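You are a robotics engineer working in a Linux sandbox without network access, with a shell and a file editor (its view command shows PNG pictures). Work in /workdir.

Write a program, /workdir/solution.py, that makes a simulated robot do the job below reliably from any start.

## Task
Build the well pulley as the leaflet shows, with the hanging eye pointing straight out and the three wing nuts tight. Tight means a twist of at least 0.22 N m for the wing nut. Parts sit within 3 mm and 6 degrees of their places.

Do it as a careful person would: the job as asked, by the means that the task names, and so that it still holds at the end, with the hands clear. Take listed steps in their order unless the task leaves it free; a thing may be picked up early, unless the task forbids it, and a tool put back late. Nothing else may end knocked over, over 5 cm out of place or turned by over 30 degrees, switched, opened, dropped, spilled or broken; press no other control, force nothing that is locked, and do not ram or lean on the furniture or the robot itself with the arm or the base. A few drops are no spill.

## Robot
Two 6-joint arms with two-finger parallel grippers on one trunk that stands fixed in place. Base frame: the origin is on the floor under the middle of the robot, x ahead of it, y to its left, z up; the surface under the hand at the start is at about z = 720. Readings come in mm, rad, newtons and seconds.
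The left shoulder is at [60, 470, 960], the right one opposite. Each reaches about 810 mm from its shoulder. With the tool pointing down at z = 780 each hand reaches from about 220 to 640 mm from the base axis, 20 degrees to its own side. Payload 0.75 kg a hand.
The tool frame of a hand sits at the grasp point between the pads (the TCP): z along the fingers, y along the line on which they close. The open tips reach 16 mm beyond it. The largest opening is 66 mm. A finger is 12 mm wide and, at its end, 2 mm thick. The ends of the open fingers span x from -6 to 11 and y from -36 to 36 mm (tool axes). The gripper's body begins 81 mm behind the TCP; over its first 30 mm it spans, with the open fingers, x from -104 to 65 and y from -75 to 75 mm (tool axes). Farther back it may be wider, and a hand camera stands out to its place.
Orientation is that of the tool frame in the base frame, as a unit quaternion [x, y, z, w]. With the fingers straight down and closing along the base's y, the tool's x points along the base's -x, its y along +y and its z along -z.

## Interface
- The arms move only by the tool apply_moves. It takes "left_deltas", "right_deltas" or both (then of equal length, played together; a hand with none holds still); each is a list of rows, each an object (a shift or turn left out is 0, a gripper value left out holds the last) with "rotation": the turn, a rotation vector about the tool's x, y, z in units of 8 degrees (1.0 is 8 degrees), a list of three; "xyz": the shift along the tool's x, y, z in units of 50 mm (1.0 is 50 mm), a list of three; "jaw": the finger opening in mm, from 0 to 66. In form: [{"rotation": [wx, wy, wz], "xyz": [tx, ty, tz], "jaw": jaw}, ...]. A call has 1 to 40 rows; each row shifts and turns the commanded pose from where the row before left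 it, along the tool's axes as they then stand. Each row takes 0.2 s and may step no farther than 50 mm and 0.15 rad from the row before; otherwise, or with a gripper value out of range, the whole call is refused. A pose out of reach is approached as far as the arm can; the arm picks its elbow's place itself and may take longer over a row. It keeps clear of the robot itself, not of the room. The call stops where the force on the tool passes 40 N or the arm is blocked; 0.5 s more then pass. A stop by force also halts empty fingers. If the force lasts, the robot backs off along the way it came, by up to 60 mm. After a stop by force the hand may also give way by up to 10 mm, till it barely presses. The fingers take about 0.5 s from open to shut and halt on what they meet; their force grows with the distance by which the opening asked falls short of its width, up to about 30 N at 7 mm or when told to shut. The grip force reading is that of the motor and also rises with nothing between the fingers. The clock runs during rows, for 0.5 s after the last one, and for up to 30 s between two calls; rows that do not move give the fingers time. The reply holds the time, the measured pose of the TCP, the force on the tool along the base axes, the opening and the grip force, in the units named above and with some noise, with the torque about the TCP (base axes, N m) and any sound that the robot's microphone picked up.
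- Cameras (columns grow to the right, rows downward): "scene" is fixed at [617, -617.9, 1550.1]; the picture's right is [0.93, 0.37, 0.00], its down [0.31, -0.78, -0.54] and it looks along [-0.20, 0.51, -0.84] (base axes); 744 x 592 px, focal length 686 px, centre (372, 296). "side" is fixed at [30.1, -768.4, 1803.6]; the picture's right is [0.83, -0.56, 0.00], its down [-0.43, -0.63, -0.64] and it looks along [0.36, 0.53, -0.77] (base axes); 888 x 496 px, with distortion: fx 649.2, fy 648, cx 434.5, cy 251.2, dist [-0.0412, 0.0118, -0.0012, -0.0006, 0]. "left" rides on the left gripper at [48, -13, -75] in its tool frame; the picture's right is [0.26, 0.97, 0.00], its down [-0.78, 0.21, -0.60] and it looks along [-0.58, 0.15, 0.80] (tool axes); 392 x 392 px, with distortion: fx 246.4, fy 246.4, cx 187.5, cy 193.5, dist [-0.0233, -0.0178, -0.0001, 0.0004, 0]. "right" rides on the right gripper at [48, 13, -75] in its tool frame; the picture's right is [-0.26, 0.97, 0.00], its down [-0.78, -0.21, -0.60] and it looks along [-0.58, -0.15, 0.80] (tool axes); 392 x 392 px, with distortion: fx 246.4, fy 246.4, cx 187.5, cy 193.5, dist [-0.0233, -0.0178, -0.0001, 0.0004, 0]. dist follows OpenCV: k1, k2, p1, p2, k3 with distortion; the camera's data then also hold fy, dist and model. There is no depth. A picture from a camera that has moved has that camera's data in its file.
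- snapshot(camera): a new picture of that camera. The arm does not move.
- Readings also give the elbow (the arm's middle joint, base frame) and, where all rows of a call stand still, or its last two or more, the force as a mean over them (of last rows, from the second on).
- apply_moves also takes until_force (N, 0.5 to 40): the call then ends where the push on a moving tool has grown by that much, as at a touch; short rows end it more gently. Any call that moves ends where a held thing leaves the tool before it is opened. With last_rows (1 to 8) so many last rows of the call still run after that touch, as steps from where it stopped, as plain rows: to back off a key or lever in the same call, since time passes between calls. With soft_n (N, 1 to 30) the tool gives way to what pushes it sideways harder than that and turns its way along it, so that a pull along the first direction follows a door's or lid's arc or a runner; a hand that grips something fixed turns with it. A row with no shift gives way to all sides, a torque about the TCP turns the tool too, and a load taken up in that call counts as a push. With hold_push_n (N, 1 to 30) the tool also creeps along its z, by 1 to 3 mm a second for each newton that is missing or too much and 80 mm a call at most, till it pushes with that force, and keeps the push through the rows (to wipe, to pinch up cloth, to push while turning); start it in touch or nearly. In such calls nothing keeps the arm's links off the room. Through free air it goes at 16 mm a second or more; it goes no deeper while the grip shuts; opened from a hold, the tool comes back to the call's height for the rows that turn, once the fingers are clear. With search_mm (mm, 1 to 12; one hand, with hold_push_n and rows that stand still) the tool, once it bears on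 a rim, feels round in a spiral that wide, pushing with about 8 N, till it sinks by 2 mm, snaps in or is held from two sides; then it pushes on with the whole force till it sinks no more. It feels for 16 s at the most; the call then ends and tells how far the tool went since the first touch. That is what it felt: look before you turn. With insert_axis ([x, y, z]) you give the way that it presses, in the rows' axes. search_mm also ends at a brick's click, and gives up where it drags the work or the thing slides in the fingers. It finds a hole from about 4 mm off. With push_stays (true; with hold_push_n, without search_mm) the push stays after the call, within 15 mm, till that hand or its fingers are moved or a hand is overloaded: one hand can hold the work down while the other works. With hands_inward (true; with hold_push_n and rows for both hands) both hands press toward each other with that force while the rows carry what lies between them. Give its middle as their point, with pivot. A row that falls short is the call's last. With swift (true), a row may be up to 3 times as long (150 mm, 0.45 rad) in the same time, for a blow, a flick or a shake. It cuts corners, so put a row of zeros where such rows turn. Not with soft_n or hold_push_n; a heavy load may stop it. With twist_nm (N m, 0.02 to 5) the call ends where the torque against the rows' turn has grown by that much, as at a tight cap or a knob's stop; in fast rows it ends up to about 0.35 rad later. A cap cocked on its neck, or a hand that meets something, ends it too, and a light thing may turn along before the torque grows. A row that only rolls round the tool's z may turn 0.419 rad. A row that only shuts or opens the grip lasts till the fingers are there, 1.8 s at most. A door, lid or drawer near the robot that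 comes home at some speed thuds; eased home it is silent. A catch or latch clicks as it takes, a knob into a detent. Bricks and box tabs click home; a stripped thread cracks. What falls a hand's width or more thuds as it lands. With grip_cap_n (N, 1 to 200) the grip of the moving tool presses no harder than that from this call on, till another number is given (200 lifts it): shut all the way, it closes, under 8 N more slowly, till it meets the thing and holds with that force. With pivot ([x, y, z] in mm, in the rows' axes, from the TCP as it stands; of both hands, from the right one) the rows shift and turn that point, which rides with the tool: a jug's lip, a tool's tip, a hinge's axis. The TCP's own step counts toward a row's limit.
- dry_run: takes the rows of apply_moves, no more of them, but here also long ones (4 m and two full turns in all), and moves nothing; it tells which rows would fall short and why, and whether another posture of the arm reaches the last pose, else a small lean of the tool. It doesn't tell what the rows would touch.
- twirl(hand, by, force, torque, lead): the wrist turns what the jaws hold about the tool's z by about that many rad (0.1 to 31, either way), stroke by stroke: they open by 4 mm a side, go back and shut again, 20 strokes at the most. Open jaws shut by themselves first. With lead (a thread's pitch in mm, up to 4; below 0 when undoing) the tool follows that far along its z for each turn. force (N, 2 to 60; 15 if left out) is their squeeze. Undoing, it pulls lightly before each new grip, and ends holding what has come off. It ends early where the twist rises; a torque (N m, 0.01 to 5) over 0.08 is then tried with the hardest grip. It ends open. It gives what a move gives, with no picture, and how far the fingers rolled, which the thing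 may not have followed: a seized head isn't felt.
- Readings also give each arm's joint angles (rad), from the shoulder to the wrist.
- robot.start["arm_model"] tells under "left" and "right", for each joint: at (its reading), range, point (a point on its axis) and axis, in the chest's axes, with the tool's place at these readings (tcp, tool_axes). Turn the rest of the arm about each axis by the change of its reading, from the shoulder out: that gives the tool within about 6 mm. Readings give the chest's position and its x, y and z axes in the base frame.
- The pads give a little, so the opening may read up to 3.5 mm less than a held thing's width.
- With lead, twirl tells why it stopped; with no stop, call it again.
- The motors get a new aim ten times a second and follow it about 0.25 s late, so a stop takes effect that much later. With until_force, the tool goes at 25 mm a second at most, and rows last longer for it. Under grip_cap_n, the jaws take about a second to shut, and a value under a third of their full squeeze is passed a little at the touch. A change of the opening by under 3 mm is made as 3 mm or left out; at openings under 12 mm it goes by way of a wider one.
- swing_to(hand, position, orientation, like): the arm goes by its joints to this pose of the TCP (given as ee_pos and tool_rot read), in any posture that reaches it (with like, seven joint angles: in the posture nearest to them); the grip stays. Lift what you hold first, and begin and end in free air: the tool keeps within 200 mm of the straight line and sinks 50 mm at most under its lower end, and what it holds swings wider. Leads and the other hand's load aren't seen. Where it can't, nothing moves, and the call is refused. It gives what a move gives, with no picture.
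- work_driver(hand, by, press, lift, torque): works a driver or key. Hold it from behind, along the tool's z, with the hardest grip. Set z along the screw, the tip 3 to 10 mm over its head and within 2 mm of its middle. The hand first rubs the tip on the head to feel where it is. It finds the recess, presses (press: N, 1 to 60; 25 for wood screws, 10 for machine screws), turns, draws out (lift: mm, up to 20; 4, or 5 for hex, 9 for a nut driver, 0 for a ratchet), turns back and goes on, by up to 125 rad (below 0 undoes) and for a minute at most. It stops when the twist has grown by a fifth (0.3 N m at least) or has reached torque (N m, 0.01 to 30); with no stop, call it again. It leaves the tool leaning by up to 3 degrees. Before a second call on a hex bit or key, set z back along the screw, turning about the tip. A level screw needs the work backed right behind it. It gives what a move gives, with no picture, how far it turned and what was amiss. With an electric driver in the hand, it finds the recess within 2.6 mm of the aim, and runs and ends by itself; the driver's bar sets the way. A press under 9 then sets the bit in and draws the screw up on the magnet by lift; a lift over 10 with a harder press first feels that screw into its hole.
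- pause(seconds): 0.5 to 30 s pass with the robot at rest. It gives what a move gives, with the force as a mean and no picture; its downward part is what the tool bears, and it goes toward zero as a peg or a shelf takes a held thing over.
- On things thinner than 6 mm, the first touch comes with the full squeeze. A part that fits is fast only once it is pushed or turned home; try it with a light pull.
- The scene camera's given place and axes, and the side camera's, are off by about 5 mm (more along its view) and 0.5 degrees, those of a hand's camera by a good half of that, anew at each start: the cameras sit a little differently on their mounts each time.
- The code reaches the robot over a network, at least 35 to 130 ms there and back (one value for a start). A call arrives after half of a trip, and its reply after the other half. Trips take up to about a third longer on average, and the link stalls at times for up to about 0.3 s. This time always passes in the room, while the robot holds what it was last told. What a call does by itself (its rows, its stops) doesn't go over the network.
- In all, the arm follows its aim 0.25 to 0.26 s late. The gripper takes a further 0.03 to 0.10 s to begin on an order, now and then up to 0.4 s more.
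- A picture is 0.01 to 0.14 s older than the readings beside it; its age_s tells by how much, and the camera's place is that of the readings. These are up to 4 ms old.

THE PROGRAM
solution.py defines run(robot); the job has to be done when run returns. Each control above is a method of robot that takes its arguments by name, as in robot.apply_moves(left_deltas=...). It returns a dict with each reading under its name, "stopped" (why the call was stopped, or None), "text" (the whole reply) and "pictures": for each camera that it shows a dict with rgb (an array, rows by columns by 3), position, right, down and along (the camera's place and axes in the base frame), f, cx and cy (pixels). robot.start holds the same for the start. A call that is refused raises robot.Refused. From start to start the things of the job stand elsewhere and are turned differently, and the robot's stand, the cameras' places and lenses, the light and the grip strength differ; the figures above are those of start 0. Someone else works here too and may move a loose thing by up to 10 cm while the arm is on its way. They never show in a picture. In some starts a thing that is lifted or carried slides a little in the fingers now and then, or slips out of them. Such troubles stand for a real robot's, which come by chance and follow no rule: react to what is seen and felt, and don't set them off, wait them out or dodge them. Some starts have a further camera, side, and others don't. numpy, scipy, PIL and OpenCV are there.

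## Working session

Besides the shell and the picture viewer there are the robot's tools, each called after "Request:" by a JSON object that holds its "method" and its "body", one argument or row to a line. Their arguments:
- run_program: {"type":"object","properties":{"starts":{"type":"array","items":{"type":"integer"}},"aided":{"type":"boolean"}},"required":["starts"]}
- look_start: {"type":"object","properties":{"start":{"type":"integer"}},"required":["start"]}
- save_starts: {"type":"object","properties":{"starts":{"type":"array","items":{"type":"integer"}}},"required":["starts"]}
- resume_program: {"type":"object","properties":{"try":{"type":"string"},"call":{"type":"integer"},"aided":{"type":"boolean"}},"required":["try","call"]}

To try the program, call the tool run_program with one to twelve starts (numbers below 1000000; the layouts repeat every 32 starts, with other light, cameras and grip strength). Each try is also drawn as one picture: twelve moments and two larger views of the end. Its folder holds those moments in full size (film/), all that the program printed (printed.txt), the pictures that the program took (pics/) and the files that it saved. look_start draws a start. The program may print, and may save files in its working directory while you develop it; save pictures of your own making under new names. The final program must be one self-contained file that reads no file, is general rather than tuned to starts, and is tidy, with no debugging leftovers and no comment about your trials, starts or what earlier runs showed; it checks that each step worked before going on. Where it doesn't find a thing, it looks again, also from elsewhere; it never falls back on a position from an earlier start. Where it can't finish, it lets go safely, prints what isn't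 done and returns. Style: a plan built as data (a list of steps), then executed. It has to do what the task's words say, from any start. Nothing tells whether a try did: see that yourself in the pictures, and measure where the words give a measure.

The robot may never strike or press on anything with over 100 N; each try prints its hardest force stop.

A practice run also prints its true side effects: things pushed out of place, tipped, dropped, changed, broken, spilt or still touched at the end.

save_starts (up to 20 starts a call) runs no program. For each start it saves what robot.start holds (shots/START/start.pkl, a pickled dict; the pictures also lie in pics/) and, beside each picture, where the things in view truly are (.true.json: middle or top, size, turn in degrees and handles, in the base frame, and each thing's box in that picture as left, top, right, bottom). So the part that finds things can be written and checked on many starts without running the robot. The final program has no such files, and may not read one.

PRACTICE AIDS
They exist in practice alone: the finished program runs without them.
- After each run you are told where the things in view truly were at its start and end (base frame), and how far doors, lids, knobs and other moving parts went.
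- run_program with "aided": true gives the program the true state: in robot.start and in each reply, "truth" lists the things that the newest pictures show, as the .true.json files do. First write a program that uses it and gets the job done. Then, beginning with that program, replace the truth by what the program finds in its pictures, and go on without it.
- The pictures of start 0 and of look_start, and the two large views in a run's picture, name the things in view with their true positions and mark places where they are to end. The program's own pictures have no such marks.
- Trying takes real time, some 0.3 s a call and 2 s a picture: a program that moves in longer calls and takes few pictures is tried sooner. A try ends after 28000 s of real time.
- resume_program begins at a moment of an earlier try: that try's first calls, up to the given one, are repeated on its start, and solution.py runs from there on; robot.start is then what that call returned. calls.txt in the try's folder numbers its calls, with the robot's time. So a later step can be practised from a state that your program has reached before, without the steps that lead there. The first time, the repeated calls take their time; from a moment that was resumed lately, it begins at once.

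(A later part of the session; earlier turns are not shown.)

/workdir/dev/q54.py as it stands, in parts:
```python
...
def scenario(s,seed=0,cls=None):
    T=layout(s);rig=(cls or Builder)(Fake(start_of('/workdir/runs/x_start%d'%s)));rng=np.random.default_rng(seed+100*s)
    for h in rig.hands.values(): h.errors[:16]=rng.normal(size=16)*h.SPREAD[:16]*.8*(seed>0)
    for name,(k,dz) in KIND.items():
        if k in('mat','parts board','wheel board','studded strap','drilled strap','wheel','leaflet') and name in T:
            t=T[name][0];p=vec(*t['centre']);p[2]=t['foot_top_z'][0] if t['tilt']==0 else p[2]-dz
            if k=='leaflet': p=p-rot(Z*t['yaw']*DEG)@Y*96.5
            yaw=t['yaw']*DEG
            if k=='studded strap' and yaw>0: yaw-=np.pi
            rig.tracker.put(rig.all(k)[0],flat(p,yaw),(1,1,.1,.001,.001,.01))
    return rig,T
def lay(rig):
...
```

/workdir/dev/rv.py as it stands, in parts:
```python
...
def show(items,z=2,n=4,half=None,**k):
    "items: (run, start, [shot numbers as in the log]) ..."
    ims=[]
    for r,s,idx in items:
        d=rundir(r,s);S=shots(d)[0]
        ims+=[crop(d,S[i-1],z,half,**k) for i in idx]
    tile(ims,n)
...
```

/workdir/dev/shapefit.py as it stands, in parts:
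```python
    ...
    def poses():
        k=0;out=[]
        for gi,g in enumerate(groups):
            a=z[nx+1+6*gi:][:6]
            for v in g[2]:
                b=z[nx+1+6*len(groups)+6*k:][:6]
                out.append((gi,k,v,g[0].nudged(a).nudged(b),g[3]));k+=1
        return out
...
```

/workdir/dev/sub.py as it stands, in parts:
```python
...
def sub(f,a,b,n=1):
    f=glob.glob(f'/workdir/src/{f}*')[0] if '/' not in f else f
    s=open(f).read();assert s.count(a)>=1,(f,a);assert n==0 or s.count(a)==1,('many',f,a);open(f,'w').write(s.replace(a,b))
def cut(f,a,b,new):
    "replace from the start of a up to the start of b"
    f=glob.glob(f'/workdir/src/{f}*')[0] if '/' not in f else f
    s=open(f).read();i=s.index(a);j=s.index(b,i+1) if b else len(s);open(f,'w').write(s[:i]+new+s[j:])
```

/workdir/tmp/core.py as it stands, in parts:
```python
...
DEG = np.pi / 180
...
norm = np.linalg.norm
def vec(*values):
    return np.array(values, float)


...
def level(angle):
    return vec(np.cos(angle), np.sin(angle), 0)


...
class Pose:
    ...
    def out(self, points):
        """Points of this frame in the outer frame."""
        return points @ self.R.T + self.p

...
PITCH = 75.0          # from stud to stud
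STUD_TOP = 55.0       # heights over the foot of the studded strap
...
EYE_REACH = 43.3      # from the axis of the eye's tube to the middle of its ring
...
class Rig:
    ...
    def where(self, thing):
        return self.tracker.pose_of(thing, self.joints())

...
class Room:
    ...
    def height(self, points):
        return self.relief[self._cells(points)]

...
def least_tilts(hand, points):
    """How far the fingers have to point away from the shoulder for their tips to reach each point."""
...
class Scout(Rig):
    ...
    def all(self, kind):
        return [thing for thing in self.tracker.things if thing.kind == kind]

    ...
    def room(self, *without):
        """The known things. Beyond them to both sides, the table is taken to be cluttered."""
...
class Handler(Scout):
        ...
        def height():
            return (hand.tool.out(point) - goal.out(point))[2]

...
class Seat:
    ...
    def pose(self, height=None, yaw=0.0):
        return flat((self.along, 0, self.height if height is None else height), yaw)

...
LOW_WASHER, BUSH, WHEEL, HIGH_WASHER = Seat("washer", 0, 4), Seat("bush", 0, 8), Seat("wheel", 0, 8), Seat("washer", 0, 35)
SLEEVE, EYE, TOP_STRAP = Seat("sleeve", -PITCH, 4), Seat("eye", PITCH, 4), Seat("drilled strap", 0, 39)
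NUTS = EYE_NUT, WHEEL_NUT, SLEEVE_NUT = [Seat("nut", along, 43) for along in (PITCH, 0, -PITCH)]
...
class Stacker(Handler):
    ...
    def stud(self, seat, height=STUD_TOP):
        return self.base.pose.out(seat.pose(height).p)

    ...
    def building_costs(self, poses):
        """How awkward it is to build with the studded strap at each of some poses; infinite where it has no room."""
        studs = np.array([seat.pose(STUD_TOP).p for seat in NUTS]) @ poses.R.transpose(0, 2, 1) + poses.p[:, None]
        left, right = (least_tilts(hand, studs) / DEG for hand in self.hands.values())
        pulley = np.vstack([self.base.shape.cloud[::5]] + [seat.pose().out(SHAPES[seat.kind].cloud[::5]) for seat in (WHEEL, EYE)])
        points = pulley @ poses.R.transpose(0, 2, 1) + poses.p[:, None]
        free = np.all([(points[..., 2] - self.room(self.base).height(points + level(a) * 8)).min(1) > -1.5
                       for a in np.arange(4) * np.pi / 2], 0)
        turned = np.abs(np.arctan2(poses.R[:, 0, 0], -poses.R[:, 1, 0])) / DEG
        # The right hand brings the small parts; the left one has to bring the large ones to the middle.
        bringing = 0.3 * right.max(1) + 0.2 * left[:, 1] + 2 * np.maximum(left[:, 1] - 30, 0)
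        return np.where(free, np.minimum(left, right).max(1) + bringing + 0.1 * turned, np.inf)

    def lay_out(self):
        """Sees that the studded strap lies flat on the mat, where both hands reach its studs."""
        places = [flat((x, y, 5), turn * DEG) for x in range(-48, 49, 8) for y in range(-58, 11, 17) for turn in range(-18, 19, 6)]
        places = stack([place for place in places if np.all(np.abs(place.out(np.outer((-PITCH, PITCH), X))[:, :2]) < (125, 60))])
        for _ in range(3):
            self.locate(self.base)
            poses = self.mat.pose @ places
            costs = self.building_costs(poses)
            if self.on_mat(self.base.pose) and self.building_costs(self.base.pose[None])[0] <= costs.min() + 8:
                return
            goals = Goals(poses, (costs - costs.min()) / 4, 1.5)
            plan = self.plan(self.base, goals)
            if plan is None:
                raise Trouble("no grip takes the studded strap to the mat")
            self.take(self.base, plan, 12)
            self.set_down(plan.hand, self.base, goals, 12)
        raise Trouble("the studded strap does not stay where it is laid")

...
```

```bash
cd /workdir/runs/033_start348; grep -n "" log.txt | sed -n 1,260p | cut -c1-210
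```

```text
1:[0|0]  raster 0
2:[26|12]  look_over
3:[37|17]    studded strap [494  13 752] y-85 t0 s0.82 TRUE[493  12 753] y-85 t0
4:[37|17]    drilled strap [470 399 739] y176 t2 s0.00 TRUE[470 399 739] y-4 t0
5:[37|17]    wheel [467 265 741] y54 t3 s0.00 TRUE[466 264 742] y55 t2
6:[37|17]    eye [ 576 -296  737] y-161 t6 s0.00 TRUE[ 577 -297  736] y-160 t5
7:[37|17]    washer [ 459 -296  739] y-9 t0 s0.00 TRUE[ 460 -298  739] y-90 t0
8:[37|17]    washer [ 460 -239  739] y-0 t0 s0.00 TRUE[ 460 -240  739] y-90 t0
9:[37|17]    bush [ 363 -249  742] y-0 t0 s0.00 TRUE[ 363 -251  742] y4 t0
10:[37|17]    sleeve [ 530 -210  746] y-2 t0 s0.00 TRUE[ 531 -211  747] y55 t0
11:[37|17]    nut [ 587 -193  726] y-95 t115 s0.00 TRUE[ 587 -194  726] y82 t117
12:[37|17]    nut [ 375 -317  736] y-125 t112 s0.00 TRUE[ 375 -319  735] y-125 t117
13:[37|17]    nut [ 392 -240  739] y90 t0 s0.00 TRUE[ 393 -240  739] y-90 t0
14:[37|17] Done: find the kit. t97 cpu34 wall158
15:[42|19]  inspect studded strap [494  12 752] y-85 t0 s0.85 TRUE[493  12 753] y-85 t0
16:[42|19]  plan 351 0.1s left cost 0.42 w8 tilt 18 rise 0.0
17:[63|23]   hold moved 2.4 mm 3 deg s0.83 w7.5
18:[63|23]  took w7.5 studded strap [491  13 755] y-84 t2 s0.83 TRUE[491  14 756] y-84 t0
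19:[75|24]  let go studded strap [443 -47 759] y-85 t1 s0.83 TRUE[443 -46 760] y-85 t1 F-4 handtilt 18
20:[81|26]  inspect studded strap [442 -46 752] y-84 t0 s0.86 TRUE[443 -47 753] y-84 t0
21:[81|26] Done: lay the studded strap on the mat. t181 cpu36 wall225
22:[86|28]  inspect washer [ 459 -239  739] y-7 t0 s0.88 TRUE[ 460 -240  739] y-90 t0
23:[86|28]  plan 24 1.2s right cost 0.25 w28 tilt 0 rise 0.0
24:[101|32]  took w26.5 washer [ 458 -238  781] y-97 t1 s0.87 TRUE[ 459 -240  780] y-90 t0
25:[115|34]   lowered left 6.5 F9 [ 0.5  0.3 55.5] y120 t0.1 s0.78
26:[128|36]   lowered left -0.8 F2 [ 0.9 -0.6 48.2] y120 t0.5 s0.82
27:[141|37]   lowered left -1.3 F3 [ 0.5 -0.4  7.2] y120 t0.8 s0.80
28:[141|37]  let go washer [442 -46 734] y36 t1 s0.80 TRUE[442 -46 733] y43 t1 F3 handtilt 1
29:[144|38]  measure True [ 0.2 -0.3  4. ] y120 t0.0 s0.46 TRUE[442 -46 731] y43 t0
30:[144|38] Done: put a washer on the middle stud. t269 cpu41 wall330
31:[148|40]  inspect bush [ 363 -250  742] y-3 t1 s0.73 TRUE[ 363 -251  742] y4 t0
32:[148|40]  plan 24 3.1s right cost 0.53 w16 tilt 5 rise 0.0
33:[162|44]  took w14.8 bush [ 358 -251  785] y-137 t1 s0.76 TRUE[ 359 -252  787] y3 t1
34:[173|46]   lowered left -1.0 F2 [-0.7  0.8 48. ] y90 t0.1 s0.93
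35:[187|47]   lowered left -1.0 F3 [-0.   0.3  7. ] y90 t0.5 s0.83
36:[187|47]  let go bush [443 -44 746] y5 t1 s0.83 TRUE[442 -46 748] y144 t1 F3 handtilt 4
37:[190|48]  measure True [ 0.1 -0.2  7.9] y90 t0.1 s0.82 TRUE[442 -46 746] y145 t0
38:[190|48] Done: put the bush on the middle stud. t338 cpu46 wall408
39:[195|50]  inspect wheel [466 265 742] y56 t2 s0.85 TRUE[466 264 742] y55 t2
40:[195|50]  plan 24 0.1s left cost 0.45 w30 tilt 16 rise 0.0
41:[216|54]   hold moved 3.3 mm 1 deg s0.78 w28.8
42:[216|54]  took w28.8 wheel [469 264 786] y146 t2 s0.78 TRUE[469 264 784] y56 t2
43:[236|56]   lowered left -2.5 F-1 [ 0.5  0.3 46.5] y-105 t0.1 s0.81
44:[241|57]   lowered left -1.2 F0 [ 0.4 -0.3 38.8] y-105 t0.5 s0.81
45:[256|58]   lowered left -0.3 F2 [ 2.   1.2 28.7] y-105 t0.6 s0.79
46:[270|59]   lowered left 0.1 F1 [1.3 1.1 8.1] y-105 t1.2 s0.79
47:[270|59]  let go wheel [443 -46 746] y170 t1 s0.79 TRUE[443 -46 746] y81 t1 F1 handtilt 19
48:[273|60]  measure True [-0.2  0.6  7.6] y-102 t0.6 s0.92 TRUE[443 -46 746] y81 t0
49:[273|60] Done: put the wheel on the bush. t445 cpu50 wall553
50:[279|62]  inspect washer [ 459 -297  739] y-9 t0 s0.88 TRUE[ 460 -298  739] y-90 t0
51:[279|62]  plan 24 0.8s right cost 0.24 w28 tilt 0 rise 0.0
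52:[293|66]  took w26.5 washer [ 459 -297  784] y-99 t2 s0.75 TRUE[ 459 -297  784] y-90 t0
53:[307|68]   lowered left -1.3 F2 [ 0.8 -0.8 47.7] y135 t0.4 s0.71
54:[310|69]   lowered left -0.2 F2 [ 0.6  0.5 39.3] y135 t0.7 s0.83
55:[310|69]  let go washer [444 -47 766] y50 t1 s0.83 TRUE[444 -47 766] y59 t2 F2 handtilt 1
56:[313|70]  measure True [-0.2  0.3 35.1] y135 t0.1 s0.83 TRUE[444 -46 762] y59 t0
57:[313|70] Done: put the second washer on the middle stud. t512 cpu54 wall624
58:[317|72]  inspect sleeve [ 530 -211  747] y-0 t0 s0.99 TRUE[ 531 -211  747] y55 t0
59:[317|72]  plan 24 1.1s right cost 0.80 w16 tilt 18 rise 0.0
60:[337|76]  took w14.5 sleeve [ 528 -210  788] y-14 t1 s0.88 TRUE[ 528 -211  788] y55 t0
61:[353|78]   lowered left 6.4 F8 [-3.3  3.1 55.4] y45 t0.8 s0.85
62:[366|80]   lowered left 5.1 F8 [-1.4  2.  54.1] y45 t0.6 s0.84
63:[367|81]   hold moved 0.6 mm 4 deg s0.85 w14.5
64:[377|82]   lowered left -0.9 F2 [ 1.9  0.4 48.1] y45 t0.3 s0.87
65:[382|83]   lowered left 36.7 F7 [-0.8  2.2 40.7] y45 t0.1 s0.87
66:[382|83]  let go sleeve [439  30 783] y-40 t0 s0.87 TRUE[439  29 783] y32 t0 F7 handtilt 22
67:[385|84]  measure True [ 0.1 -0.1  3.9] y45 t0.1 s0.78 TRUE[438  29 747] y32 t0
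68:[385|84] Done: put the sleeve on one end stud. t594 cpu58 wall724
69:[389|86]  inspect eye [ 578 -296  736] y-161 t5 s0.77 TRUE[ 577 -297  736] y-161 t5
70:[389|86]  plan 1 0.1s right cost 0.01 w21 tilt 5 rise 0.0
71:[409|90]  took w20.2 eye [ 575 -298  776] y-160 t4 s0.91 TRUE[ 574 -299  776] y-160 t4
72:[419|92]   lowered left -2.3 F1 [ 0.1 -0.8 46.7] y-0 t0.1 s0.97
73:[435|93]   lowered left 0.5 F8 [-0.5  1.4  4.5] y-0 t0.0 s0.95
74:[435|93]  let go eye [ 451 -145  747] y-87 t0 s0.95 TRUE[ 451 -147  748] y-87 t2 F8 handtilt 1
75:[438|94]  measure True [-0.6 -0.1  4.1] y-1 t0.2 s0.81 TRUE[ 451 -147  748] y-87 t2
76:[438|94] Done: put the eye on the other end stud. t660 cpu60 wall805
77:[443|96]  inspect drilled strap [470 400 738] y175 t1 s0.82 TRUE[470 399 739] y-4 t0
78:[443|96]  plan 2 0.1s left cost 0.82 w44 tilt 24 rise 0.0
79:[459|100]  took w43.8 drilled strap [470 402 781] y176 t0 s0.91 TRUE[470 401 782] y-4 t0
80:[474|102]   lowered left -0.4 F0 [-0.7 -1.  48.6] y0 t0.3 s0.91
81:[481|103]   lowered left 1.0 F8 [ 1.4 -0.4 40. ] y-0 t0.4 s0.94
82:[484|103]  shake w47.8 [[764.0, 769.0]]
83:[484|103]  let go drilled strap [445 -47 769] y-86 t1 s0.94 TRUE[445 -46 767] y94 t0 F-1 handtilt 25
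84:[487|104]  measure True [ 0.3  0.8 38.6] y0 t0.1 s0.98 TRUE[445 -46 767] y94 t0
85:[487|104] Done: put the drilled strap on the studs. t735 cpu62 wall908
86:[491|106]  bedded [39.4 40. ] TRUE[445 -46 767] y94 t0 [[764.0, 769.0]]
87:[491|106] Done: bring the drilled strap right down. t746 cpu62 wall915
88:[496|108]  measure False [-0.8  0.1  4.2] y-1 t0.2 s0.56 TRUE[ 451 -147  748] y-87 t2
89:[496|108] Done: point the eye straight out. t766 cpu63 wall927
90:[500|110]  inspect nut [ 392 -239  739] y90 t0 s0.81 TRUE[ 393 -240  739] y-90 t0
91:[500|110]  plan 24 0.1s right cost 0.00 w39 tilt 0 rise 0.0
92:[516|114]  took w38.8 nut [ 392 -240  785] y-90 t1 s0.84 TRUE[ 393 -241  785] y-90 t0
93:[526|116]   lowered left 2.8 F10 [-1.1  0.3 51.8] y-45 t0.2 s0.79
94:[527|117]  let go nut [ 449 -118  787] y-131 t0 s0.81 TRUE[ 450 -119  786] y-130 t0 F10 handtilt 0
95:[530|118]  measure True [-0.6  0.5 50.9] y-44 t0.0 s0.68 TRUE[ 450 -119  786] y-130 t0
96:[553|122]   nut [-0.7  0.2 50.4] y-115 t0.1 s0.63 TRUE[ 450 -119  785] y157 t0 q5 1.94 T0.05 w23.0  base y-86
97:[559|123]   nut [-0.7  0.2 49.8] y62 t0.1 s0.42 TRUE[ 447 -120  785] y-21 t0 q5 1.95 T0.06 w23.2  base y-86
98:[565|124]   nut [-0.7  0.2 49.2] y-116 t0.1 s0.53 TRUE[ 446 -120  784] y159 t0 q5 1.94 T0.07 w23.5  base y-87
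99:[571|125]   nut [-0.6  0.2 48.6] y68 t0.1 s0.56 TRUE[ 446 -120  784] y-19 t0 q5 1.94 T0.02 w22.8  base y-87
100:[574|126]   nut [-0.6  0.2 48. ] y-124 t0.1 s0.44 TRUE[ 445 -121  783] y159 t0 q5 1.94 T0.08 w23.0  base y-88
101:[581|127]   nut [-0.6  0.2 47.4] y63 t0.1 s0.47 TRUE[ 444 -121  782] y-25 t0 q5 1.94 T0.07 w23.2  base y-88
102:[586|128]   nut [-0.6  0.1 46.8] y-113 t0.1 s0.51 TRUE[ 442 -122  782] y158 t0 q5 1.94 T0.02 w23.5  base y-90
103:[592|129]   nut [-0.6  0.1 46.2] y66 t0.2 s0.44 TRUE[ 439 -123  781] y-26 t0 q5 1.93 T0.01 w22.8  base y-91
104:[597|130]   nut [-0.5  0.1 45.5] y-108 t0.1 s0.52 TRUE[ 437 -124  780] y159 t0 q5 1.93 T0.05 w23.0  base y-93
105:[603|131]   nut [-0.5  0.1 44.9] y72 t0.2 s0.50 TRUE[ 436 -124  780] y-21 t0 q5 1.94 T0.03 w23.2  base y-94
106:[606|132]   nut [-0.5  0.1 44.3] y-110 t0.1 s0.49 TRUE[ 436 -124  779] y157 t0 q5 1.93 T0.05 w23.5  base y-94
107:[611|133]   refit studded strap s0.44
108:[611|133]   nut [-0.6  0.1 43.7] y75 t0.1 s0.34 TRUE[ 433 -124  779] y-17 t1 q5 1.94 T0.11 w23.2  base y-95
109:[615|133]   roll 23 q5 -0.11 T-0.04 w23.2 stopped in row 18 (right hand): the torque grew by the amount asked; the commanded pose is now the measured one
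110:[617|134]   nut [-0.6  0.1 43.5] y5 t0.1 s0.31 TRUE[ 431 -125  779] y-79 t2 q5 -0.11 T-0.04 w23.2  base y-97
111:[618|134] Done: run a wing nut down over the eye. t957 cpu74 wall1203
112:[622|136]  inspect nut [ 587 -194  726] y-98 t116 s0.73 TRUE[ 587 -194  726] y82 t117
113:[622|136]  plan 24 0.1s None
114:[622|136]  rearrange True
115:[622|136]  plan 6552 0.6s right cost 6.77 w39 tilt 26 rise 2.0
116:[622|136]  plan 1872 0.2s right cost 5.94 w39 tilt 20 rise 2.0
117:[642|140]  took w38.8 nut [ 586 -192  768] y-98 t115 s0.66 TRUE[ 586 -192  768] y82 t117
118:[653|141]  let go nut [353 -85 727] y-105 t88 s0.71 TRUE[353 -86 729] y75 t90 F-2 handtilt 9
119:[659|143]  inspect nut [348 -83 726] y-107 t118 s0.83 TRUE[348 -84 726] y73 t117
120:[659|143]  plan 24 0.1s None
121:[659|143]  rearrange True
122:[659|143]  plan 6552 0.9s left cost 5.60 w39 tilt 40 rise 3.2
123:[659|143]  plan 1872 0.4s right cost 5.37 w39 tilt 4 rise 1.5
124:[680|147]  took w38.8 nut [347 -84 769] y-107 t118 s0.78 TRUE[347 -85 769] y73 t117
125:[690|148]   lowered left 2.3 F9
126:[691|148]  let go nut [ 520 -309  738] y-135 t88 s0.71 TRUE[ 520 -309  737] y44 t92 F-2 handtilt 25
127:[697|150]  inspect nut [ 517 -306  736] y-134 t115 s0.88 TRUE[ 517 -306  735] y46 t117
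128:[697|150]  plan 24 0.1s None
129:[697|150]  rearrange True
130:[697|150]  plan 6552 0.6s right cost 4.54 w39 tilt 31 rise 2.9
131:[721|154]  took w38.8 nut [ 516 -304  779] y46 t116 s0.77 TRUE[ 517 -305  779] y45 t117
132:[734|155]   lowered left 1.7 F9
133:[735|155]  let go nut [423 122 737] y-59 t29 s0.64 TRUE[423 122 738] y-58 t31 F-5 handtilt 55
134:[743|157]  inspect nut [417 119 735] y122 t0 s0.88 TRUE[417 118 735] y-58 t0
135:[743|157]  plan 24 0.1s left cost 0.65 w39 tilt 18 rise 0.0
136:[759|161]  took w38.8 nut [416 121 778] y-57 t1 s0.89 TRUE[417 120 779] y-58 t0
137:[770|163]   lowered left 2.6 F10 [ 0.2  1.  51.6] y-45 t0.5 s0.78
138:[771|164]  let go nut [441 -51 786] y-142 t1 s0.73 TRUE[441 -51 786] y-142 t0 F10 handtilt 19
139:[774|165]  measure True [ 0.5 -0.3 49.1] y-46 t0.2 s0.78 TRUE[440 -51 786] y-142 t2
140:[796|169]   nut [ 0.1 -0.7 49.8] y-103 t0.1 s0.45 TRUE[440 -51 786] y160 t2 q5 1.93 T0.08 w23.0  base y-97
141:[803|170]   nut [ 0.1 -0.7 49.3] y78 t0.1 s0.59 TRUE[440 -51 785] y-19 t2 q5 1.93 T0.01 w23.2  base y-97
142:[809|171]   nut [-0.  -0.7 48.8] y-98 t0.1 s0.61 TRUE[440 -51 785] y165 t2 q5 1.93 T0.09 w23.5  base y-97
143:[816|172]   nut [-0.  -0.7 48.2] y75 t0.1 s0.56 TRUE[440 -51 784] y-23 t2 q5 1.93 T0.05 w22.8  base y-97
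144:[822|173]   nut [-0.1 -0.7 47.7] y-98 t0.1 s0.60 TRUE[439 -51 784] y164 t2 q5 1.93 T0.07 w23.0  base y-97
145:[828|174]   nut [-0.1 -0.7 47. ] y81 t0.1 s0.56 TRUE[439 -51 783] y-17 t2 q5 1.93 T0.05 w23.2  base y-97
146:[831|175]   nut [-0.1 -0.7 46.4] y-97 t0.1 s0.59 TRUE[439 -51 782] y165 t2 q5 1.93 T0.08 w23.5  base y-97
147:[834|176]   nut [-0.1 -0.7 45.8] y86 t0.1 s0.55 TRUE[439 -51 782] y-12 t2 q5 1.93 T0.11 w22.8  base y-97
148:[841|177]   nut [-0.1 -0.7 45.2] y-97 t0.1 s0.55 TRUE[439 -50 781] y165 t2 q5 1.93 T0.02 w23.0  base y-97
149:[846|178]   nut [-0.1 -0.8 44.5] y83 t0.1 s0.56 TRUE[439 -50 780] y-15 t2 q5 1.93 T0.07 w23.2  base y-98
150:[852|179]   nut [-0.1 -0.7 43.9] y-94 t0.1 s0.53 TRUE[439 -50 780] y167 t1 q5 1.93 T0.04 w23.2  base y-97
151:[855|180]   nut [-0.1 -0.7 43.2] y76 t0.1 s0.36 TRUE[440 -51 779] y-14 t0 q5 1.94 T0.07 w23.2  base y-100
152:[858|180]   roll 23 q5 1.35 T0.01 w23.2 stopped in row 30 (right hand): the torque grew by the amount asked; the commanded pose is now the measured one
153:[860|181]   nut [-0.1 -0.8 42.6] y-63 t0.1 s0.28 TRUE[440 -51 778] y-160 t0 q5 1.35 T0.01 w23.2 st base y-100
154:[861|181] Done: run a wing nut down over the wheel. t1367 cpu103 wall1729
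155:[865|183]  inspect nut [ 375 -319  735] y-125 t117 s0.81 TRUE[ 376 -319  735] y-125 t117
156:[865|183]  plan 24 0.1s None
157:[865|183]  rearrange True
158:[865|183]  plan 6552 0.5s None
159:[865|183]  plan 1872 0.4s right cost 9.97 w9 tilt 27 rise 2.5
160:[881|187]  took w8.5 nut [ 375 -319  781] y-123 t117 s0.81 TRUE[ 376 -320  781] y-124 t118
161:[892|188]  let go nut [351 -86 728] y-135 t88 s0.86 TRUE[351 -87 729] y-134 t89 F-2 handtilt 7
162:[899|190]  inspect nut [347 -83 726] y-136 t117 s0.76 TRUE[348 -84 726] y-137 t117
163:[899|190]  plan 24 0.1s None
164:[899|190]  rearrange True
165:[899|190]  plan 6552 0.9s right cost 4.88 w39 tilt 39 rise 3.3
166:[917|194]  took w38.8 nut [346 -83 768] y-136 t116 s0.88 TRUE[347 -83 768] y-137 t117
167:[926|195]   lowered left 2.5 F8
168:[927|195]  let go nut [ 500 -269  742] y-135 t30 s0.75 TRUE[ 500 -270  742] y-135 t31 F-2 handtilt 48
169:[933|197]  inspect nut [ 505 -277  739] y43 t0 s0.85 TRUE[ 506 -277  739] y-137 t0
170:[933|197]  plan 24 0.1s right cost 0.54 w39 tilt 18 rise 0.0
171:[950|201]  took w38.8 nut [ 507 -276  782] y43 t0 s0.89 TRUE[ 508 -278  783] y-137 t0
172:[965|203]   lowered left 6.0 F6 [-3.2 -0.2 55. ] y60 t0.6 s0.87
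173:[980|205]   lowered left 1.0 F9 [ 0.6  0.8 50. ] y60 t0.2 s0.88
174:[981|206]  let go nut [453  24 785] y-40 t0 s0.82 TRUE[452  22 786] y140 t0 F9 handtilt 19
175:[984|207]  measure True [ 0.7  0.1 50.7] y60 t0.1 s0.83 TRUE[452  22 786] y140 t0
176:[1007|211]   nut [ 0.8 -0.1 50.6] y-17 t0.4 s0.77 TRUE[453  22 785] y63 t0 q5 1.94 T0.05 w23.2  base y-100
177:[1013|212]   nut [ 0.8 -0.  50. ] y169 t0.4 s0.74 TRUE[456  22 785] y-112 t0 q5 1.94 T0.07 w23.5  base y-102
178:[1018|213]   nut [ 0.8 -0.  49.3] y-10 t0.4 s0.78 TRUE[458  22 784] y69 t0 q5 1.95 T0.10 w23.5  base y-102
179:[1025|214]   nut [ 0.8 -0.  48.7] y168 t0.4 s0.77 TRUE[458  22 783] y-114 t0 q5 1.94 T0.04 w22.8  base y-102
180:[1028|215]   nut [ 0.8 -0.  48. ] y-10 t0.4 s0.78 TRUE[459  22 783] y68 t0 q5 1.94 T0.03 w23.0  base y-102
181:[1033|216]   nut [ 0.8 -0.  47.4] y169 t0.4 s0.77 TRUE[458  23 782] y-112 t0 q5 1.95 T0.03 w23.2  base y-101
182:[1040|217]   nut [ 0.8 -0.  46.8] y-16 t0.4 s0.82 TRUE[459  23 782] y63 t0 q5 1.94 T0.09 w19.8  base y-102
183:[1045|218]   nut [ 0.8 -0.  46.1] y169 t0.4 s0.72 TRUE[461  23 781] y-114 t0 q5 1.93 T0.04 w22.8  base y-103
184:[1048|219]   nut [ 0.9 -0.  45.4] y-11 t0.4 s0.75 TRUE[460  24 780] y66 t0 q5 1.95 T0.06 w23.0  base y-102
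185:[1051|220]   nut [ 0.9 -0.  44.7] y170 t0.4 s0.83 TRUE[461  24 780] y-111 t0 q5 1.95 T0.04 w23.2  base y-102
186:[1058|221]   nut [ 0.9 -0.  44. ] y-6 t0.4 s0.74 TRUE[466  24 779] y71 t0 q5 1.94 T0.04 w23.5  base y-104
187:[1063|222]   nut [ 0.9 -0.  43.3] y172 t0.4 s0.77 TRUE[468  24 778] y-113 t0 q5 1.94 T0.04 w22.8  base y-105
188:[1068|222]   roll 23 q5 0.83 T-0.01 w22.8 stopped in row 26 (left hand): the torque grew by the amount asked; the commanded pose is now the measured one
189:[1070|223]   nut [ 0.9 -0.  43. ] y56 t0.5 s0.73 TRUE[469  24 778] y131 t0 q5 0.83 T-0.01 w22.8 s base y-106
190:[1071|223] Done: run a wing nut down over the sleeve. t1714 cpu120 wall2197
191:[1077|225]  measure False [-0.5 -0.4  4.2] y25 t0.2 s0.82 TRUE[ 433 -147  747] y-81 t0
192:[1103|230]  measure False [-0.5  0.1  3.8] y25 t0.1 s0.79 TRUE[ 427 -146  747] y-84 t0
193:[1126|235]  measure False [-0.4 -0.4  4. ] y25 t0.2 s0.83 TRUE[ 421 -145  747] y-87 t0
194:[1155|240]  measure False [-0.4 -0.5  4. ] y25 t0.3 s0.79 TRUE[ 415 -144  747] y-90 t0
195:[1188|245]  measure False [-0.3 -0.6  4.1] y25 t0.4 s0.81 TRUE[ 410 -143  747] y-93 t0
196:[1214|250]  measure False [ 0.1 -0.7  4.1] y25 t0.4 s0.85 TRUE[ 404 -141  747] y-96 t0
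197:[1239|255]  measure False [0.5 0.2 3.9] y24 t0.4 s0.89 TRUE[ 398 -139  747] y-99 t0
198:[1267|260]  measure False [-0.6  0.2  4. ] y24 t0.3 s0.75 TRUE[ 392 -136  747] y-103 t0
199:[1291|265]  measure False [-0.3  0.3  4. ] y24 t0.3 s0.74 TRUE[ 386 -133  747] y-107 t0
200:[1318|270]  measure False [0.1 0.2 3.9] y24 t0.3 s0.76 TRUE[ 381 -129  747] y-110 t0
201:[1345|275]  measure False [-0.4 -0.2  4.3] y25 t0.2 s0.79 TRUE[ 376 -126  746] y-113 t0
202:[1369|280]  measure False [-0.3 -0.4  4.2] y25 t0.2 s0.82 TRUE[ 371 -122  746] y-117 t0
203:[1389|283] TROUBLE  the eye does not stay straight t2148 cpu139 wall2613
204:[1389|283]  recover
205:[1398|287]  measure False [-1.3  0.   4.2] y25 t0.1 s0.86 TRUE[ 366 -118  746] y-120 t0
206:[1423|292]  measure False [-0.3 -0.5  4.2] y25 t0.3 s0.87 TRUE[ 362 -113  746] y-123 t0
207:[1447|297]  measure False [-0.3 -0.5  4.2] y25 t0.4 s0.89 TRUE[ 358 -108  746] y-127 t0
208:[1474|302]  measure False [-0.5 -0.4  4.1] y25 t0.4 s0.87 TRUE[ 354 -103  746] y-130 t0
209:[1505|307]  measure False [-0.4 -0.6  4.1] y25 t0.3 s0.86 TRUE[351 -98 746] y-134 t0
210:[1534|312]  measure False [-0.5 -0.5  4.2] y25 t0.4 s0.90 TRUE[347 -92 746] y-138 t0
211:[1561|317]  measure False [-0.5 -0.5  4.2] y25 t0.3 s0.87 TRUE[345 -86 746] y-141 t0
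212:[1585|322]  measure False [-0.5 -0.5  4.1] y25 t0.4 s0.88 TRUE[343 -80 746] y-145 t0
213:[1613|327]  measure False [-0.4 -0.6  4.1] y25 t0.3 s0.86 TRUE[341 -74 746] y-149 t0
214:[1640|332]  measure False [-0.5 -0.7  4.1] y25 t0.3 s0.87 TRUE[340 -68 746] y-152 t0
215:[1668|337]  measure False [-0.5 -0.5  4.1] y25 t0.3 s0.86 TRUE[339 -62 746] y-156 t0
216:[1694|342]  measure False [-0.3 -0.6  4. ] y25 t0.2 s0.89 TRUE[338 -56 746] y-159 t0
217:[1717|345] TROUBLE  the eye does not stay straight t2574 cpu159 wall3023
218:[1717|345]  recover
219:[1726|349]  measure False [-0.5 -0.7  4.1] y25 t0.1 s0.88 TRUE[338 -50 746] y-163 t0
220:[1750|354]  measure False [-0.3 -0.5  4.1] y25 t0.2 s0.85 TRUE[338 -44 746] y-166 t0
221:[1775|359]  measure False [-0.2 -0.6  4. ] y25 t0.2 s0.86 TRUE[338 -39 746] y-169 t0
222:[1804|364]  measure False [-0.4 -0.5  4.2] y25 t0.3 s0.86 TRUE[339 -33 746] y-173 t0
223:[1834|369]  measure False [-0.3 -0.5  4.2] y25 t0.2 s0.86 TRUE[340 -27 746] y-177 t0
224:[1858|374]  measure False [-0.4 -0.4  4.1] y25 t0.1 s0.83 TRUE[342 -21 746] y179 t0
225:[1890|379]  measure False [-0.4 -0.4  4.1] y25 t0.3 s0.83 TRUE[344 -15 746] y176 t0
226:[1917|384]  measure False [-0.5 -0.3  4.1] y25 t0.2 s0.84 TRUE[346 -11 746] y173 t0
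227:[1942|389]  measure False [-0.6 -0.5  4. ] y25 t0.2 s0.84 TRUE[349  -5 746] y170 t0
228:[1976|394]  measure False [-0.6 -0.3  4.1] y25 t0.3 s0.84 TRUE[351  -1 747] y167 t0
229:[2007|399]  measure False [-0.7 -0.4  4. ] y25 t0.2 s0.85 TRUE[354   3 747] y164 t0
230:[2040|404]  measure False [-0.7 -0.4  4. ] y25 t0.2 s0.80 TRUE[357   8 747] y161 t0
231:[2061|407] TROUBLE  the eye does not stay straight t3008 cpu181 wall3408
232:[2061|407]  recover
233:[2070|411]  measure False [-0.7  0.2  4.2] y24 t0.3 s0.76 TRUE[361  13 747] y157 t0
234:[2099|416]  measure False [-0.8 -0.2  4.5] y25 t0.2 s0.88 TRUE[366  19 747] y153 t0
235:[2126|421]  measure False [-0.3 -0.3  4.4] y25 t0.2 s0.90 TRUE[370  23 747] y150 t0
236:[2161|426]  measure False [-0.4 -0.2  4.4] y25 t0.3 s0.92 TRUE[374  26 747] y147 t0
237:[2188|431]  measure False [-0.7 -0.2  4.4] y25 t0.4 s0.92 TRUE[379  30 747] y144 t0
238:[2213|436]  measure False [-0.6  0.   4.2] y25 t0.3 s0.92 TRUE[384  34 747] y141 t0
239:[2240|441]  measure False [-0.8  0.1  4.3] y24 t0.2 s0.89 TRUE[389  37 747] y138 t0
240:[2267|446]  measure False [-0.6  0.   4.2] y25 t0.2 s0.84 TRUE[395  41 747] y135 t0
241:[2294|451]  measure False [-0.7 -0.1  4.2] y25 t0.2 s0.79 TRUE[401  43 747] y132 t0
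242:[2323|456]  measure False [-0.7 -0.1  4.1] y25 t0.3 s0.78 TRUE[407  46 747] y129 t0
243:[2347|461]  measure False [-0.8 -0.1  4.2] y25 t0.2 s0.78 TRUE[412  48 747] y127 t0
244:[2372|466]  measure False [-0.8  0.1  4.1] y24 t0.0 s0.70 TRUE[418  49 747] y124 t0
245:[2399|469] TROUBLE  the eye does not stay straight t3456 cpu201 wall3809
246:[2399|469]  recover
247:[2411|473]  measure False [-0.8 -0.3  4. ] y25 t0.2 s0.73 TRUE[426  52 747] y121 t0
248:[2437|478]  measure False [-0.6 -0.2  4.2] y25 t0.0 s0.66 TRUE[431  53 747] y118 t0
249:[2463|483]  measure False [-0.2 -0.1  4.1] y26 t0.2 s0.62 TRUE[437  54 747] y115 t0
250:[2490|488]  measure False [-0.3 -0.4  3.8] y26 t0.3 s0.61 TRUE[442  55 747] y113 t0
251:[2516|493]  measure False [-0.5  0.1  4.1] y26 t0.2 s0.61 TRUE[446  55 747] y110 t0
252:[2542|498]  measure False [-0.7 -0.4  4. ] y26 t0.1 s0.61 TRUE[451  56 747] y108 t0
253:[2565|503]  measure False [-0.5 -0.1  4. ] y26 t0.2 s0.58 TRUE[457  56 747] y105 t0
254:[2590|508]  measure False [-0.8  0.1  3.9] y25 t0.3 s0.64 TRUE[462  55 747] y102 t0
255:[2620|513]  measure False [-0.6 -0.1  4. ] y25 t0.0 s0.72 TRUE[469  55 747] y99 t0
256:[2649|518]  measure False [-0.6 -0.2  3.9] y25 t0.3 s0.68 TRUE[475  54 747] y96 t0
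257:[2676|523]  measure False [-0.2 -0.4  3.9] y25 t0.1 s0.52 TRUE[480  53 747] y93 t0
258:[2701|528]  measure False [-0.5 -0.4  3.7] y25 t0.1 s0.67 TRUE[484  52 747] y90 t0
259:[2721|531] TROUBLE  the eye does not stay straight t3877 cpu221 wall4176
260:[2721|531]  recover
```

View /workdir/runs/033_start348/film.png

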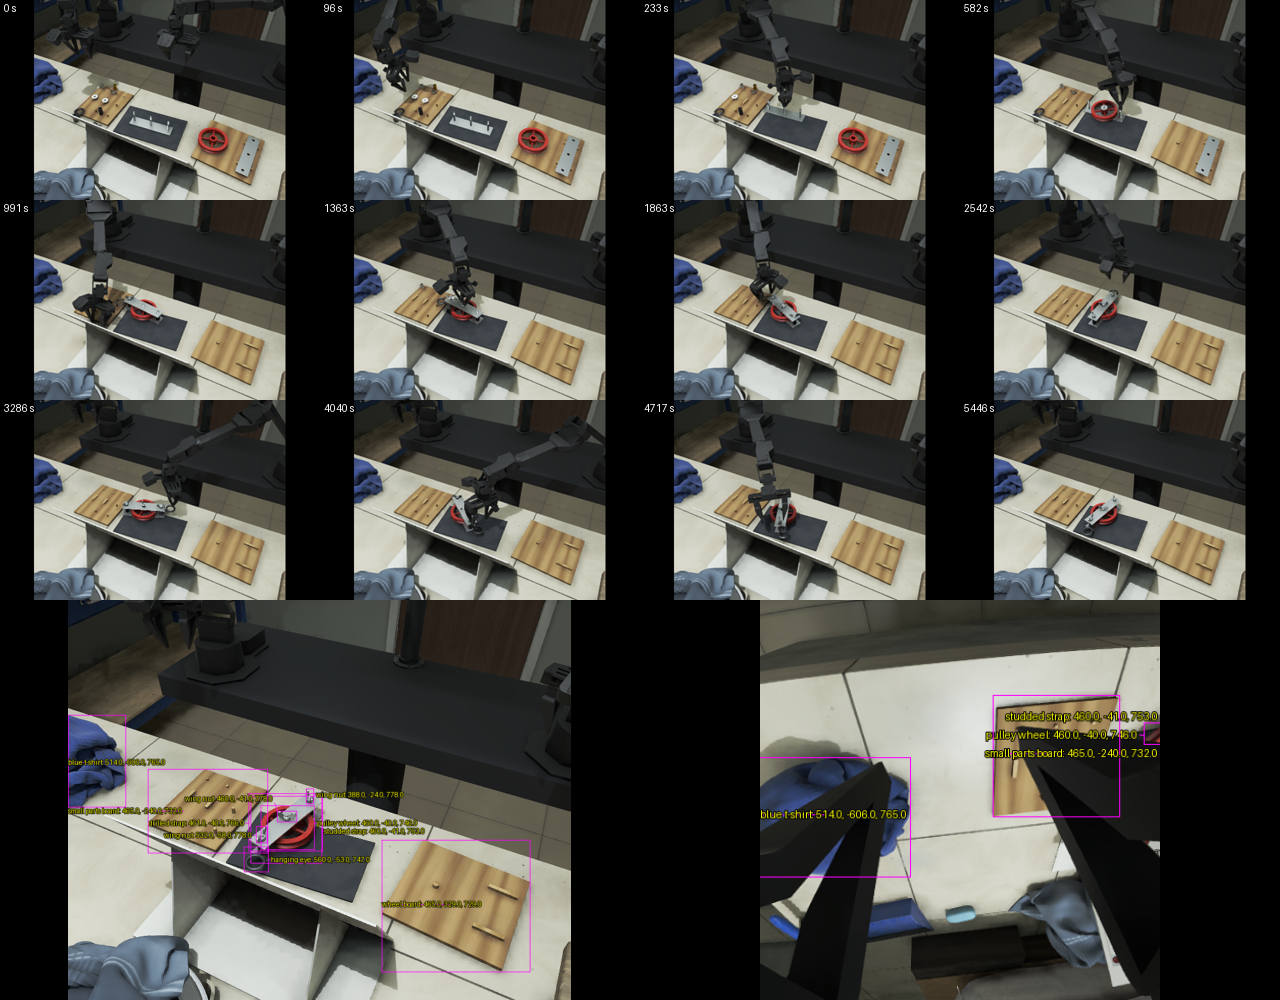

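```bash
cd /workdir/runs; for d in 02[6-9]_* 03[013]_*; do if [ -f $d/log.txt ]; then awk -v d="$d" '/Done: run a wing nut down over the sleeve/{f=1;next} /Done: see that the eye/{if(f)print d, s; f=0} f&&/ measure /{for(i=1;i<=NF;i++) if($i~/^y-?[0-9]+$/){s=s" "$i;break}}' $d/log.txt; fi; done; cd ../dev; python3 - <<'E'
from rv import *
show([(33,348,[94,107,108,134,135,224,225,230])],z=2,n=4,half=190,kind='eye',pairs=False)
E
```

```text
028_start168  y2
028_start171  y-0
028_start173  y-3
028_start175  y1
028_start176  y1
028_start178  y-1
028_start179  y-1
028_start182  y-0
030_start184  y-1
030_start187  y-2
031_start186  y-1
031_start189  y2
031_start190  y1
031_start191  y-0
031_start193  y-2
031_start194  y-1
031_start198  y1
031_start201  y2
033_start324  y2
033_start340  y0
033_start341  y0
```

View /workdir/tmp/a.png

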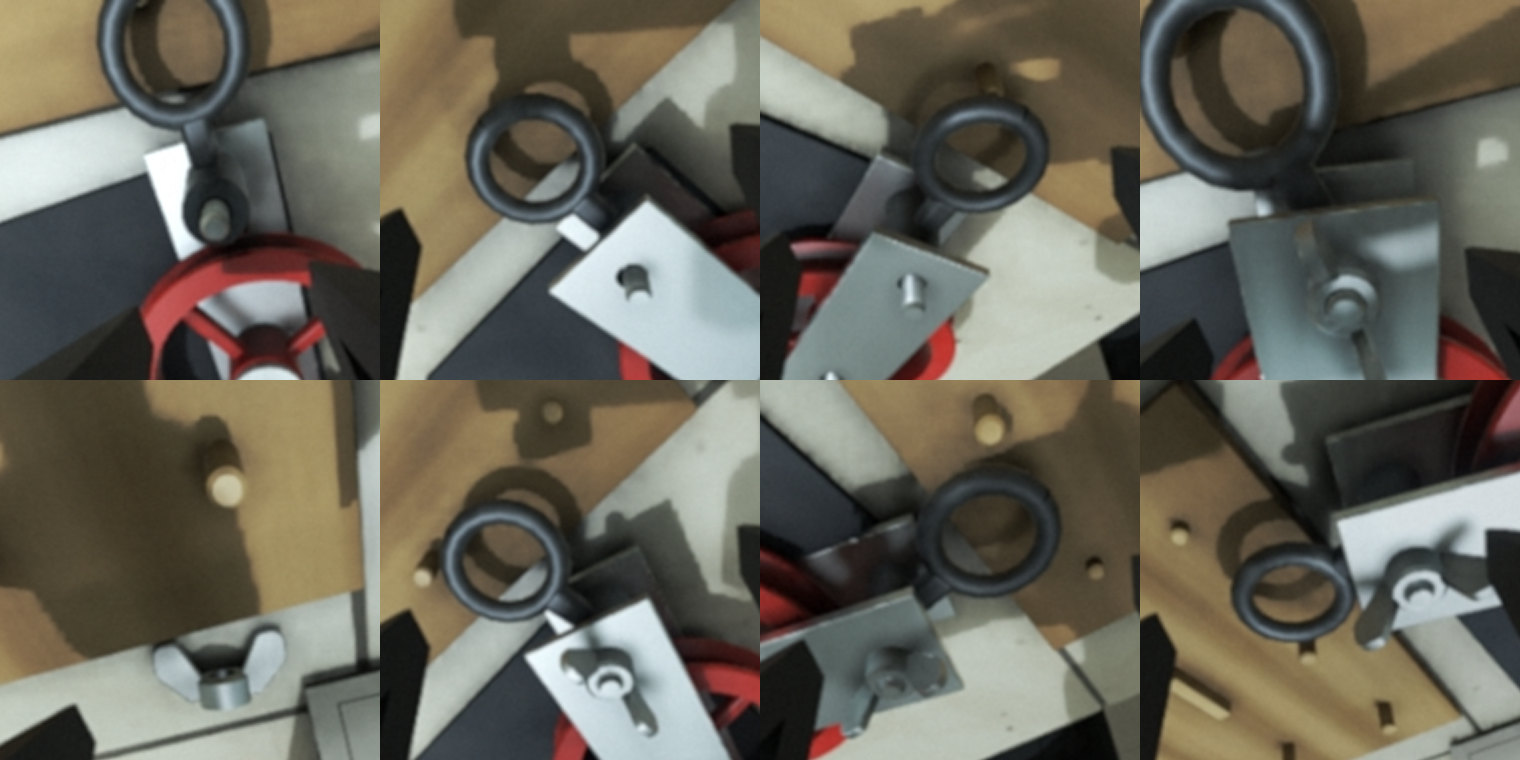

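```bash
cd /workdir/dev; sed -i "s/    return rig,T$/    if rig.leaflet.pose is None: rig.tracker.put(rig.leaflet,flat((655,-10,TABLE),-90*DEG),(1,1,.1,.001,.001,.01))\n    return rig,T/" q54.py
cat > q56.py <<'E'
from q54 import *
for s in range(32):
    rig,T=scenario(s,0)
    if any(t.pose is None for t in rig.tracker.things[:7]): print(s,'missing');continue
    moved=lay(rig);B=rig.base.pose
    c=B.out(vec(PITCH+EYE_REACH,0,0));pb=rig.parts_board.pose
    gap=min(norm((pb.out(vec(x,y,0))-c)[:2]) for x,y in((-58,-5),(-58,65),(0,65)))-25
    print('%2d base %s y%.0f %s L%.0f R%.0f Rmax%.0f peg gap %.0f cost %.1f'%(s,B.p[:2].astype(int),B.yaw/DEG,'moved' if moved else 'stays',*[least_tilts(h,rig.stud(WHEEL))/DEG for h in rig.hands.values()],least_tilts(rig.right,rig.stud(SLEEVE))/DEG,gap,rig.building_costs(B[None])[0]))
E
python3 q56.py > ../tmp/q56_a.txt
python3 - <<'E'
from sub import *
cut('p9a','        free = np.all([(points[..., 2]','    def lay_out','''        free = np.all([(points[..., 2] - room.height(points + level(a) * 8)).min(1) > -1.5 for a in np.arange(4) * np.pi / 2], 0)
        # The pulley shifts as it is worked on, and what stands near the eye's ring would then catch it.
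        about = np.array([(x, y, 0) for x in range(-40, 41, 4) for y in range(-40, 41, 4)])
        points = (EYE.pose().out(vec(EYE_REACH, 0, 12)) + about) @ poses.R.transpose(0, 2, 1) + poses.p[:, None]
        catching = ((room.height(points) > points[..., 2]) * (44 - norm(about, axis=1))).max(1).clip(0)
        turned = np.abs(np.arctan2(poses.R[:, 0, 0], -poses.R[:, 1, 0])) / DEG
        # The right hand brings the small parts; the left one has to bring the large ones to the middle.
        bringing = 0.3 * right.max(1) + 0.2 * left[:, 1] + 2 * np.maximum(left[:, 1] - 30, 0)
        return np.where(free, np.minimum(left, right).max(1) + bringing + 0.1 * turned + (catching / 4) ** 2, np.inf)

''')
sub('p9a','''        studs = np.array([seat.pose(STUD_TOP).p for seat in NUTS]) @ poses.R.transpose(0, 2, 1) + poses.p[:, None]
''','''        room = self.room(self.base)
        studs = np.array([seat.pose(STUD_TOP).p for seat in NUTS]) @ poses.R.transpose(0, 2, 1) + poses.p[:, None]
''')
E
cat ../src/p*.py > ../tmp/core.py; python3 q56.py > ../tmp/q56_b.txt; paste ../tmp/q56_a.txt ../tmp/q56_b.txt | column -t -s$'\t'
```

```text
bash: column: command not found
```

```bash
cd /workdir/dev; paste ../tmp/q56_a.txt ../tmp/q56_b.txt
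```

```text
 0 base [499 -37] y-89 moved L23 R10 Rmax23 peg gap 52 cost 21.6	 0 base [499 -37] y-89 moved L23 R10 Rmax23 peg gap 52 cost 21.6
 1 base [397 -83] y-88 moved L17 R0 Rmax0 peg gap 55 cost 3.6	 1 base [397 -83] y-88 moved L17 R0 Rmax0 peg gap 55 cost 3.6
 2 base [507 -33] y-90 moved L23 R12 Rmax25 peg gap 56 cost 24.1	 2 base [507 -33] y-90 moved L23 R12 Rmax25 peg gap 56 cost 24.1
 3 base [422 -42] y-90 stays L12 R0 Rmax11 peg gap 48 cost 5.7	 3 base [422 -42] y-90 stays L12 R0 Rmax11 peg gap 48 cost 5.7
 4 base [496 -39] y-90 moved L22 R9 Rmax22 peg gap 51 cost 21.0	 4 base [496 -39] y-90 moved L22 R9 Rmax22 peg gap 51 cost 21.0
 5 base [457 -33] y-90 moved L15 R4 Rmax17 peg gap 54 cost 12.1	 5 base [457 -33] y-90 moved L15 R4 Rmax17 peg gap 54 cost 12.1
 6 base [383 -74] y-90 moved L14 R0 Rmax0 peg gap 69 cost 2.8	 6 base [383 -74] y-90 moved L14 R0 Rmax0 peg gap 69 cost 2.8
 7 base [473 -44] y-88 moved L20 R5 Rmax17 peg gap 99 cost 16.3	 7 base [473 -44] y-88 moved L20 R5 Rmax17 peg gap 99 cost 16.3
 8 base [457  33] y-90 moved L4 R16 Rmax32 peg gap 72 cost 14.4	 8 base [457  33] y-90 moved L4 R16 Rmax32 peg gap 72 cost 14.4
 9 base [457  33] y-90 moved L4 R15 Rmax32 peg gap 72 cost 14.4	 9 base [457  33] y-90 moved L4 R15 Rmax32 peg gap 72 cost 14.4
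10 base [407 -91] y-90 moved L20 R0 Rmax0 peg gap 48 cost 4.0	10 base [407 -91] y-90 moved L20 R0 Rmax0 peg gap 48 cost 4.0
11 base [393 -81] y-89 moved L16 R0 Rmax0 peg gap 11 cost 3.3	11 base [451 -48] y-89 stays L17 R1 Rmax13 peg gap 46 cost 11.4
12 base [457  35] y-90 moved L4 R16 Rmax32 peg gap 24 cost 14.4	12 base [457  35] y-90 moved L4 R16 Rmax32 peg gap 24 cost 14.4
13 missing	13 missing
14 base [388 -78] y-91 moved L15 R0 Rmax0 peg gap 63 cost 3.1	14 base [388 -78] y-91 moved L15 R0 Rmax0 peg gap 63 cost 3.1
15 base [407  27] y-90 moved L0 R8 Rmax22 peg gap 16 cost 6.6	15 base [407  35] y-90 moved L0 R9 Rmax24 peg gap 24 cost 7.2
16 base [407 -91] y-90 moved L20 R0 Rmax0 peg gap 47 cost 4.0	16 base [407 -91] y-90 moved L20 R0 Rmax0 peg gap 47 cost 4.0
17 base [488 -38] y-83 moved L21 R8 Rmax19 peg gap 52 cost 18.6	17 base [488 -38] y-83 moved L21 R8 Rmax19 peg gap 52 cost 18.6
18 base [466 -42] y-85 moved L18 R4 Rmax16 peg gap 54 cost 13.9	18 base [466 -42] y-85 moved L18 R4 Rmax16 peg gap 54 cost 13.9
19 base [376 -70] y-89 moved L12 R0 Rmax0 peg gap 74 cost 2.5	19 base [376 -70] y-89 moved L12 R0 Rmax0 peg gap 74 cost 2.5
20 base [407 -23] y-90 moved L7 R0 Rmax12 peg gap 17 cost 5.0	20 base [407  16] y-90 moved L0 R6 Rmax20 peg gap 56 cost 6.0
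21 base [407 -57] y-90 moved L13 R0 Rmax6 peg gap 32 cost 4.4	21 base [407 -57] y-90 moved L13 R0 Rmax6 peg gap 32 cost 4.4
22 base [449 -38] y-89 moved L15 R3 Rmax15 peg gap 50 cost 10.6	22 base [449 -38] y-89 moved L15 R3 Rmax15 peg gap 50 cost 10.6
23 base [507 -33] y-90 moved L23 R12 Rmax25 peg gap 58 cost 24.1	23 base [507 -33] y-90 moved L23 R12 Rmax25 peg gap 58 cost 24.1
24 base [457 -33] y-90 moved L15 R4 Rmax17 peg gap 50 cost 12.1	24 base [457 -33] y-90 moved L15 R4 Rmax17 peg gap 50 cost 12.1
25 base [507 -23] y-90 moved L21 R14 Rmax27 peg gap 16 cost 26.3	25 base [507  33] y-90 moved L12 R23 Rmax41 peg gap 72 cost 26.7
26 base [396 -38] y-90 moved L8 R0 Rmax8 peg gap 4 cost 4.0	26 base [396 -14] y-90 moved L4 R0 Rmax13 peg gap 27 cost 4.7
27 base [457 -33] y-90 moved L15 R4 Rmax17 peg gap 58 cost 12.1	27 base [457 -33] y-90 moved L15 R4 Rmax17 peg gap 58 cost 12.1
28 base [439 -40] y-85 moved L14 R1 Rmax12 peg gap 0 cost 7.9	28 base [433  30] y-85 moved L1 R12 Rmax26 peg gap 71 cost 9.5
29 base [407 -91] y-90 moved L20 R0 Rmax0 peg gap 48 cost 4.0	29 base [407 -91] y-90 moved L20 R0 Rmax0 peg gap 48 cost 4.0
30 base [407 -91] y-90 moved L20 R0 Rmax0 peg gap 48 cost 4.0	30 base [407 -91] y-90 moved L20 R0 Rmax0 peg gap 48 cost 4.0
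31 base [386 -70] y-85 moved L13 R0 Rmax0 peg gap 73 cost 3.1	31 base [386 -70] y-85 moved L13 R0 Rmax0 peg gap 73 cost 3.1
```

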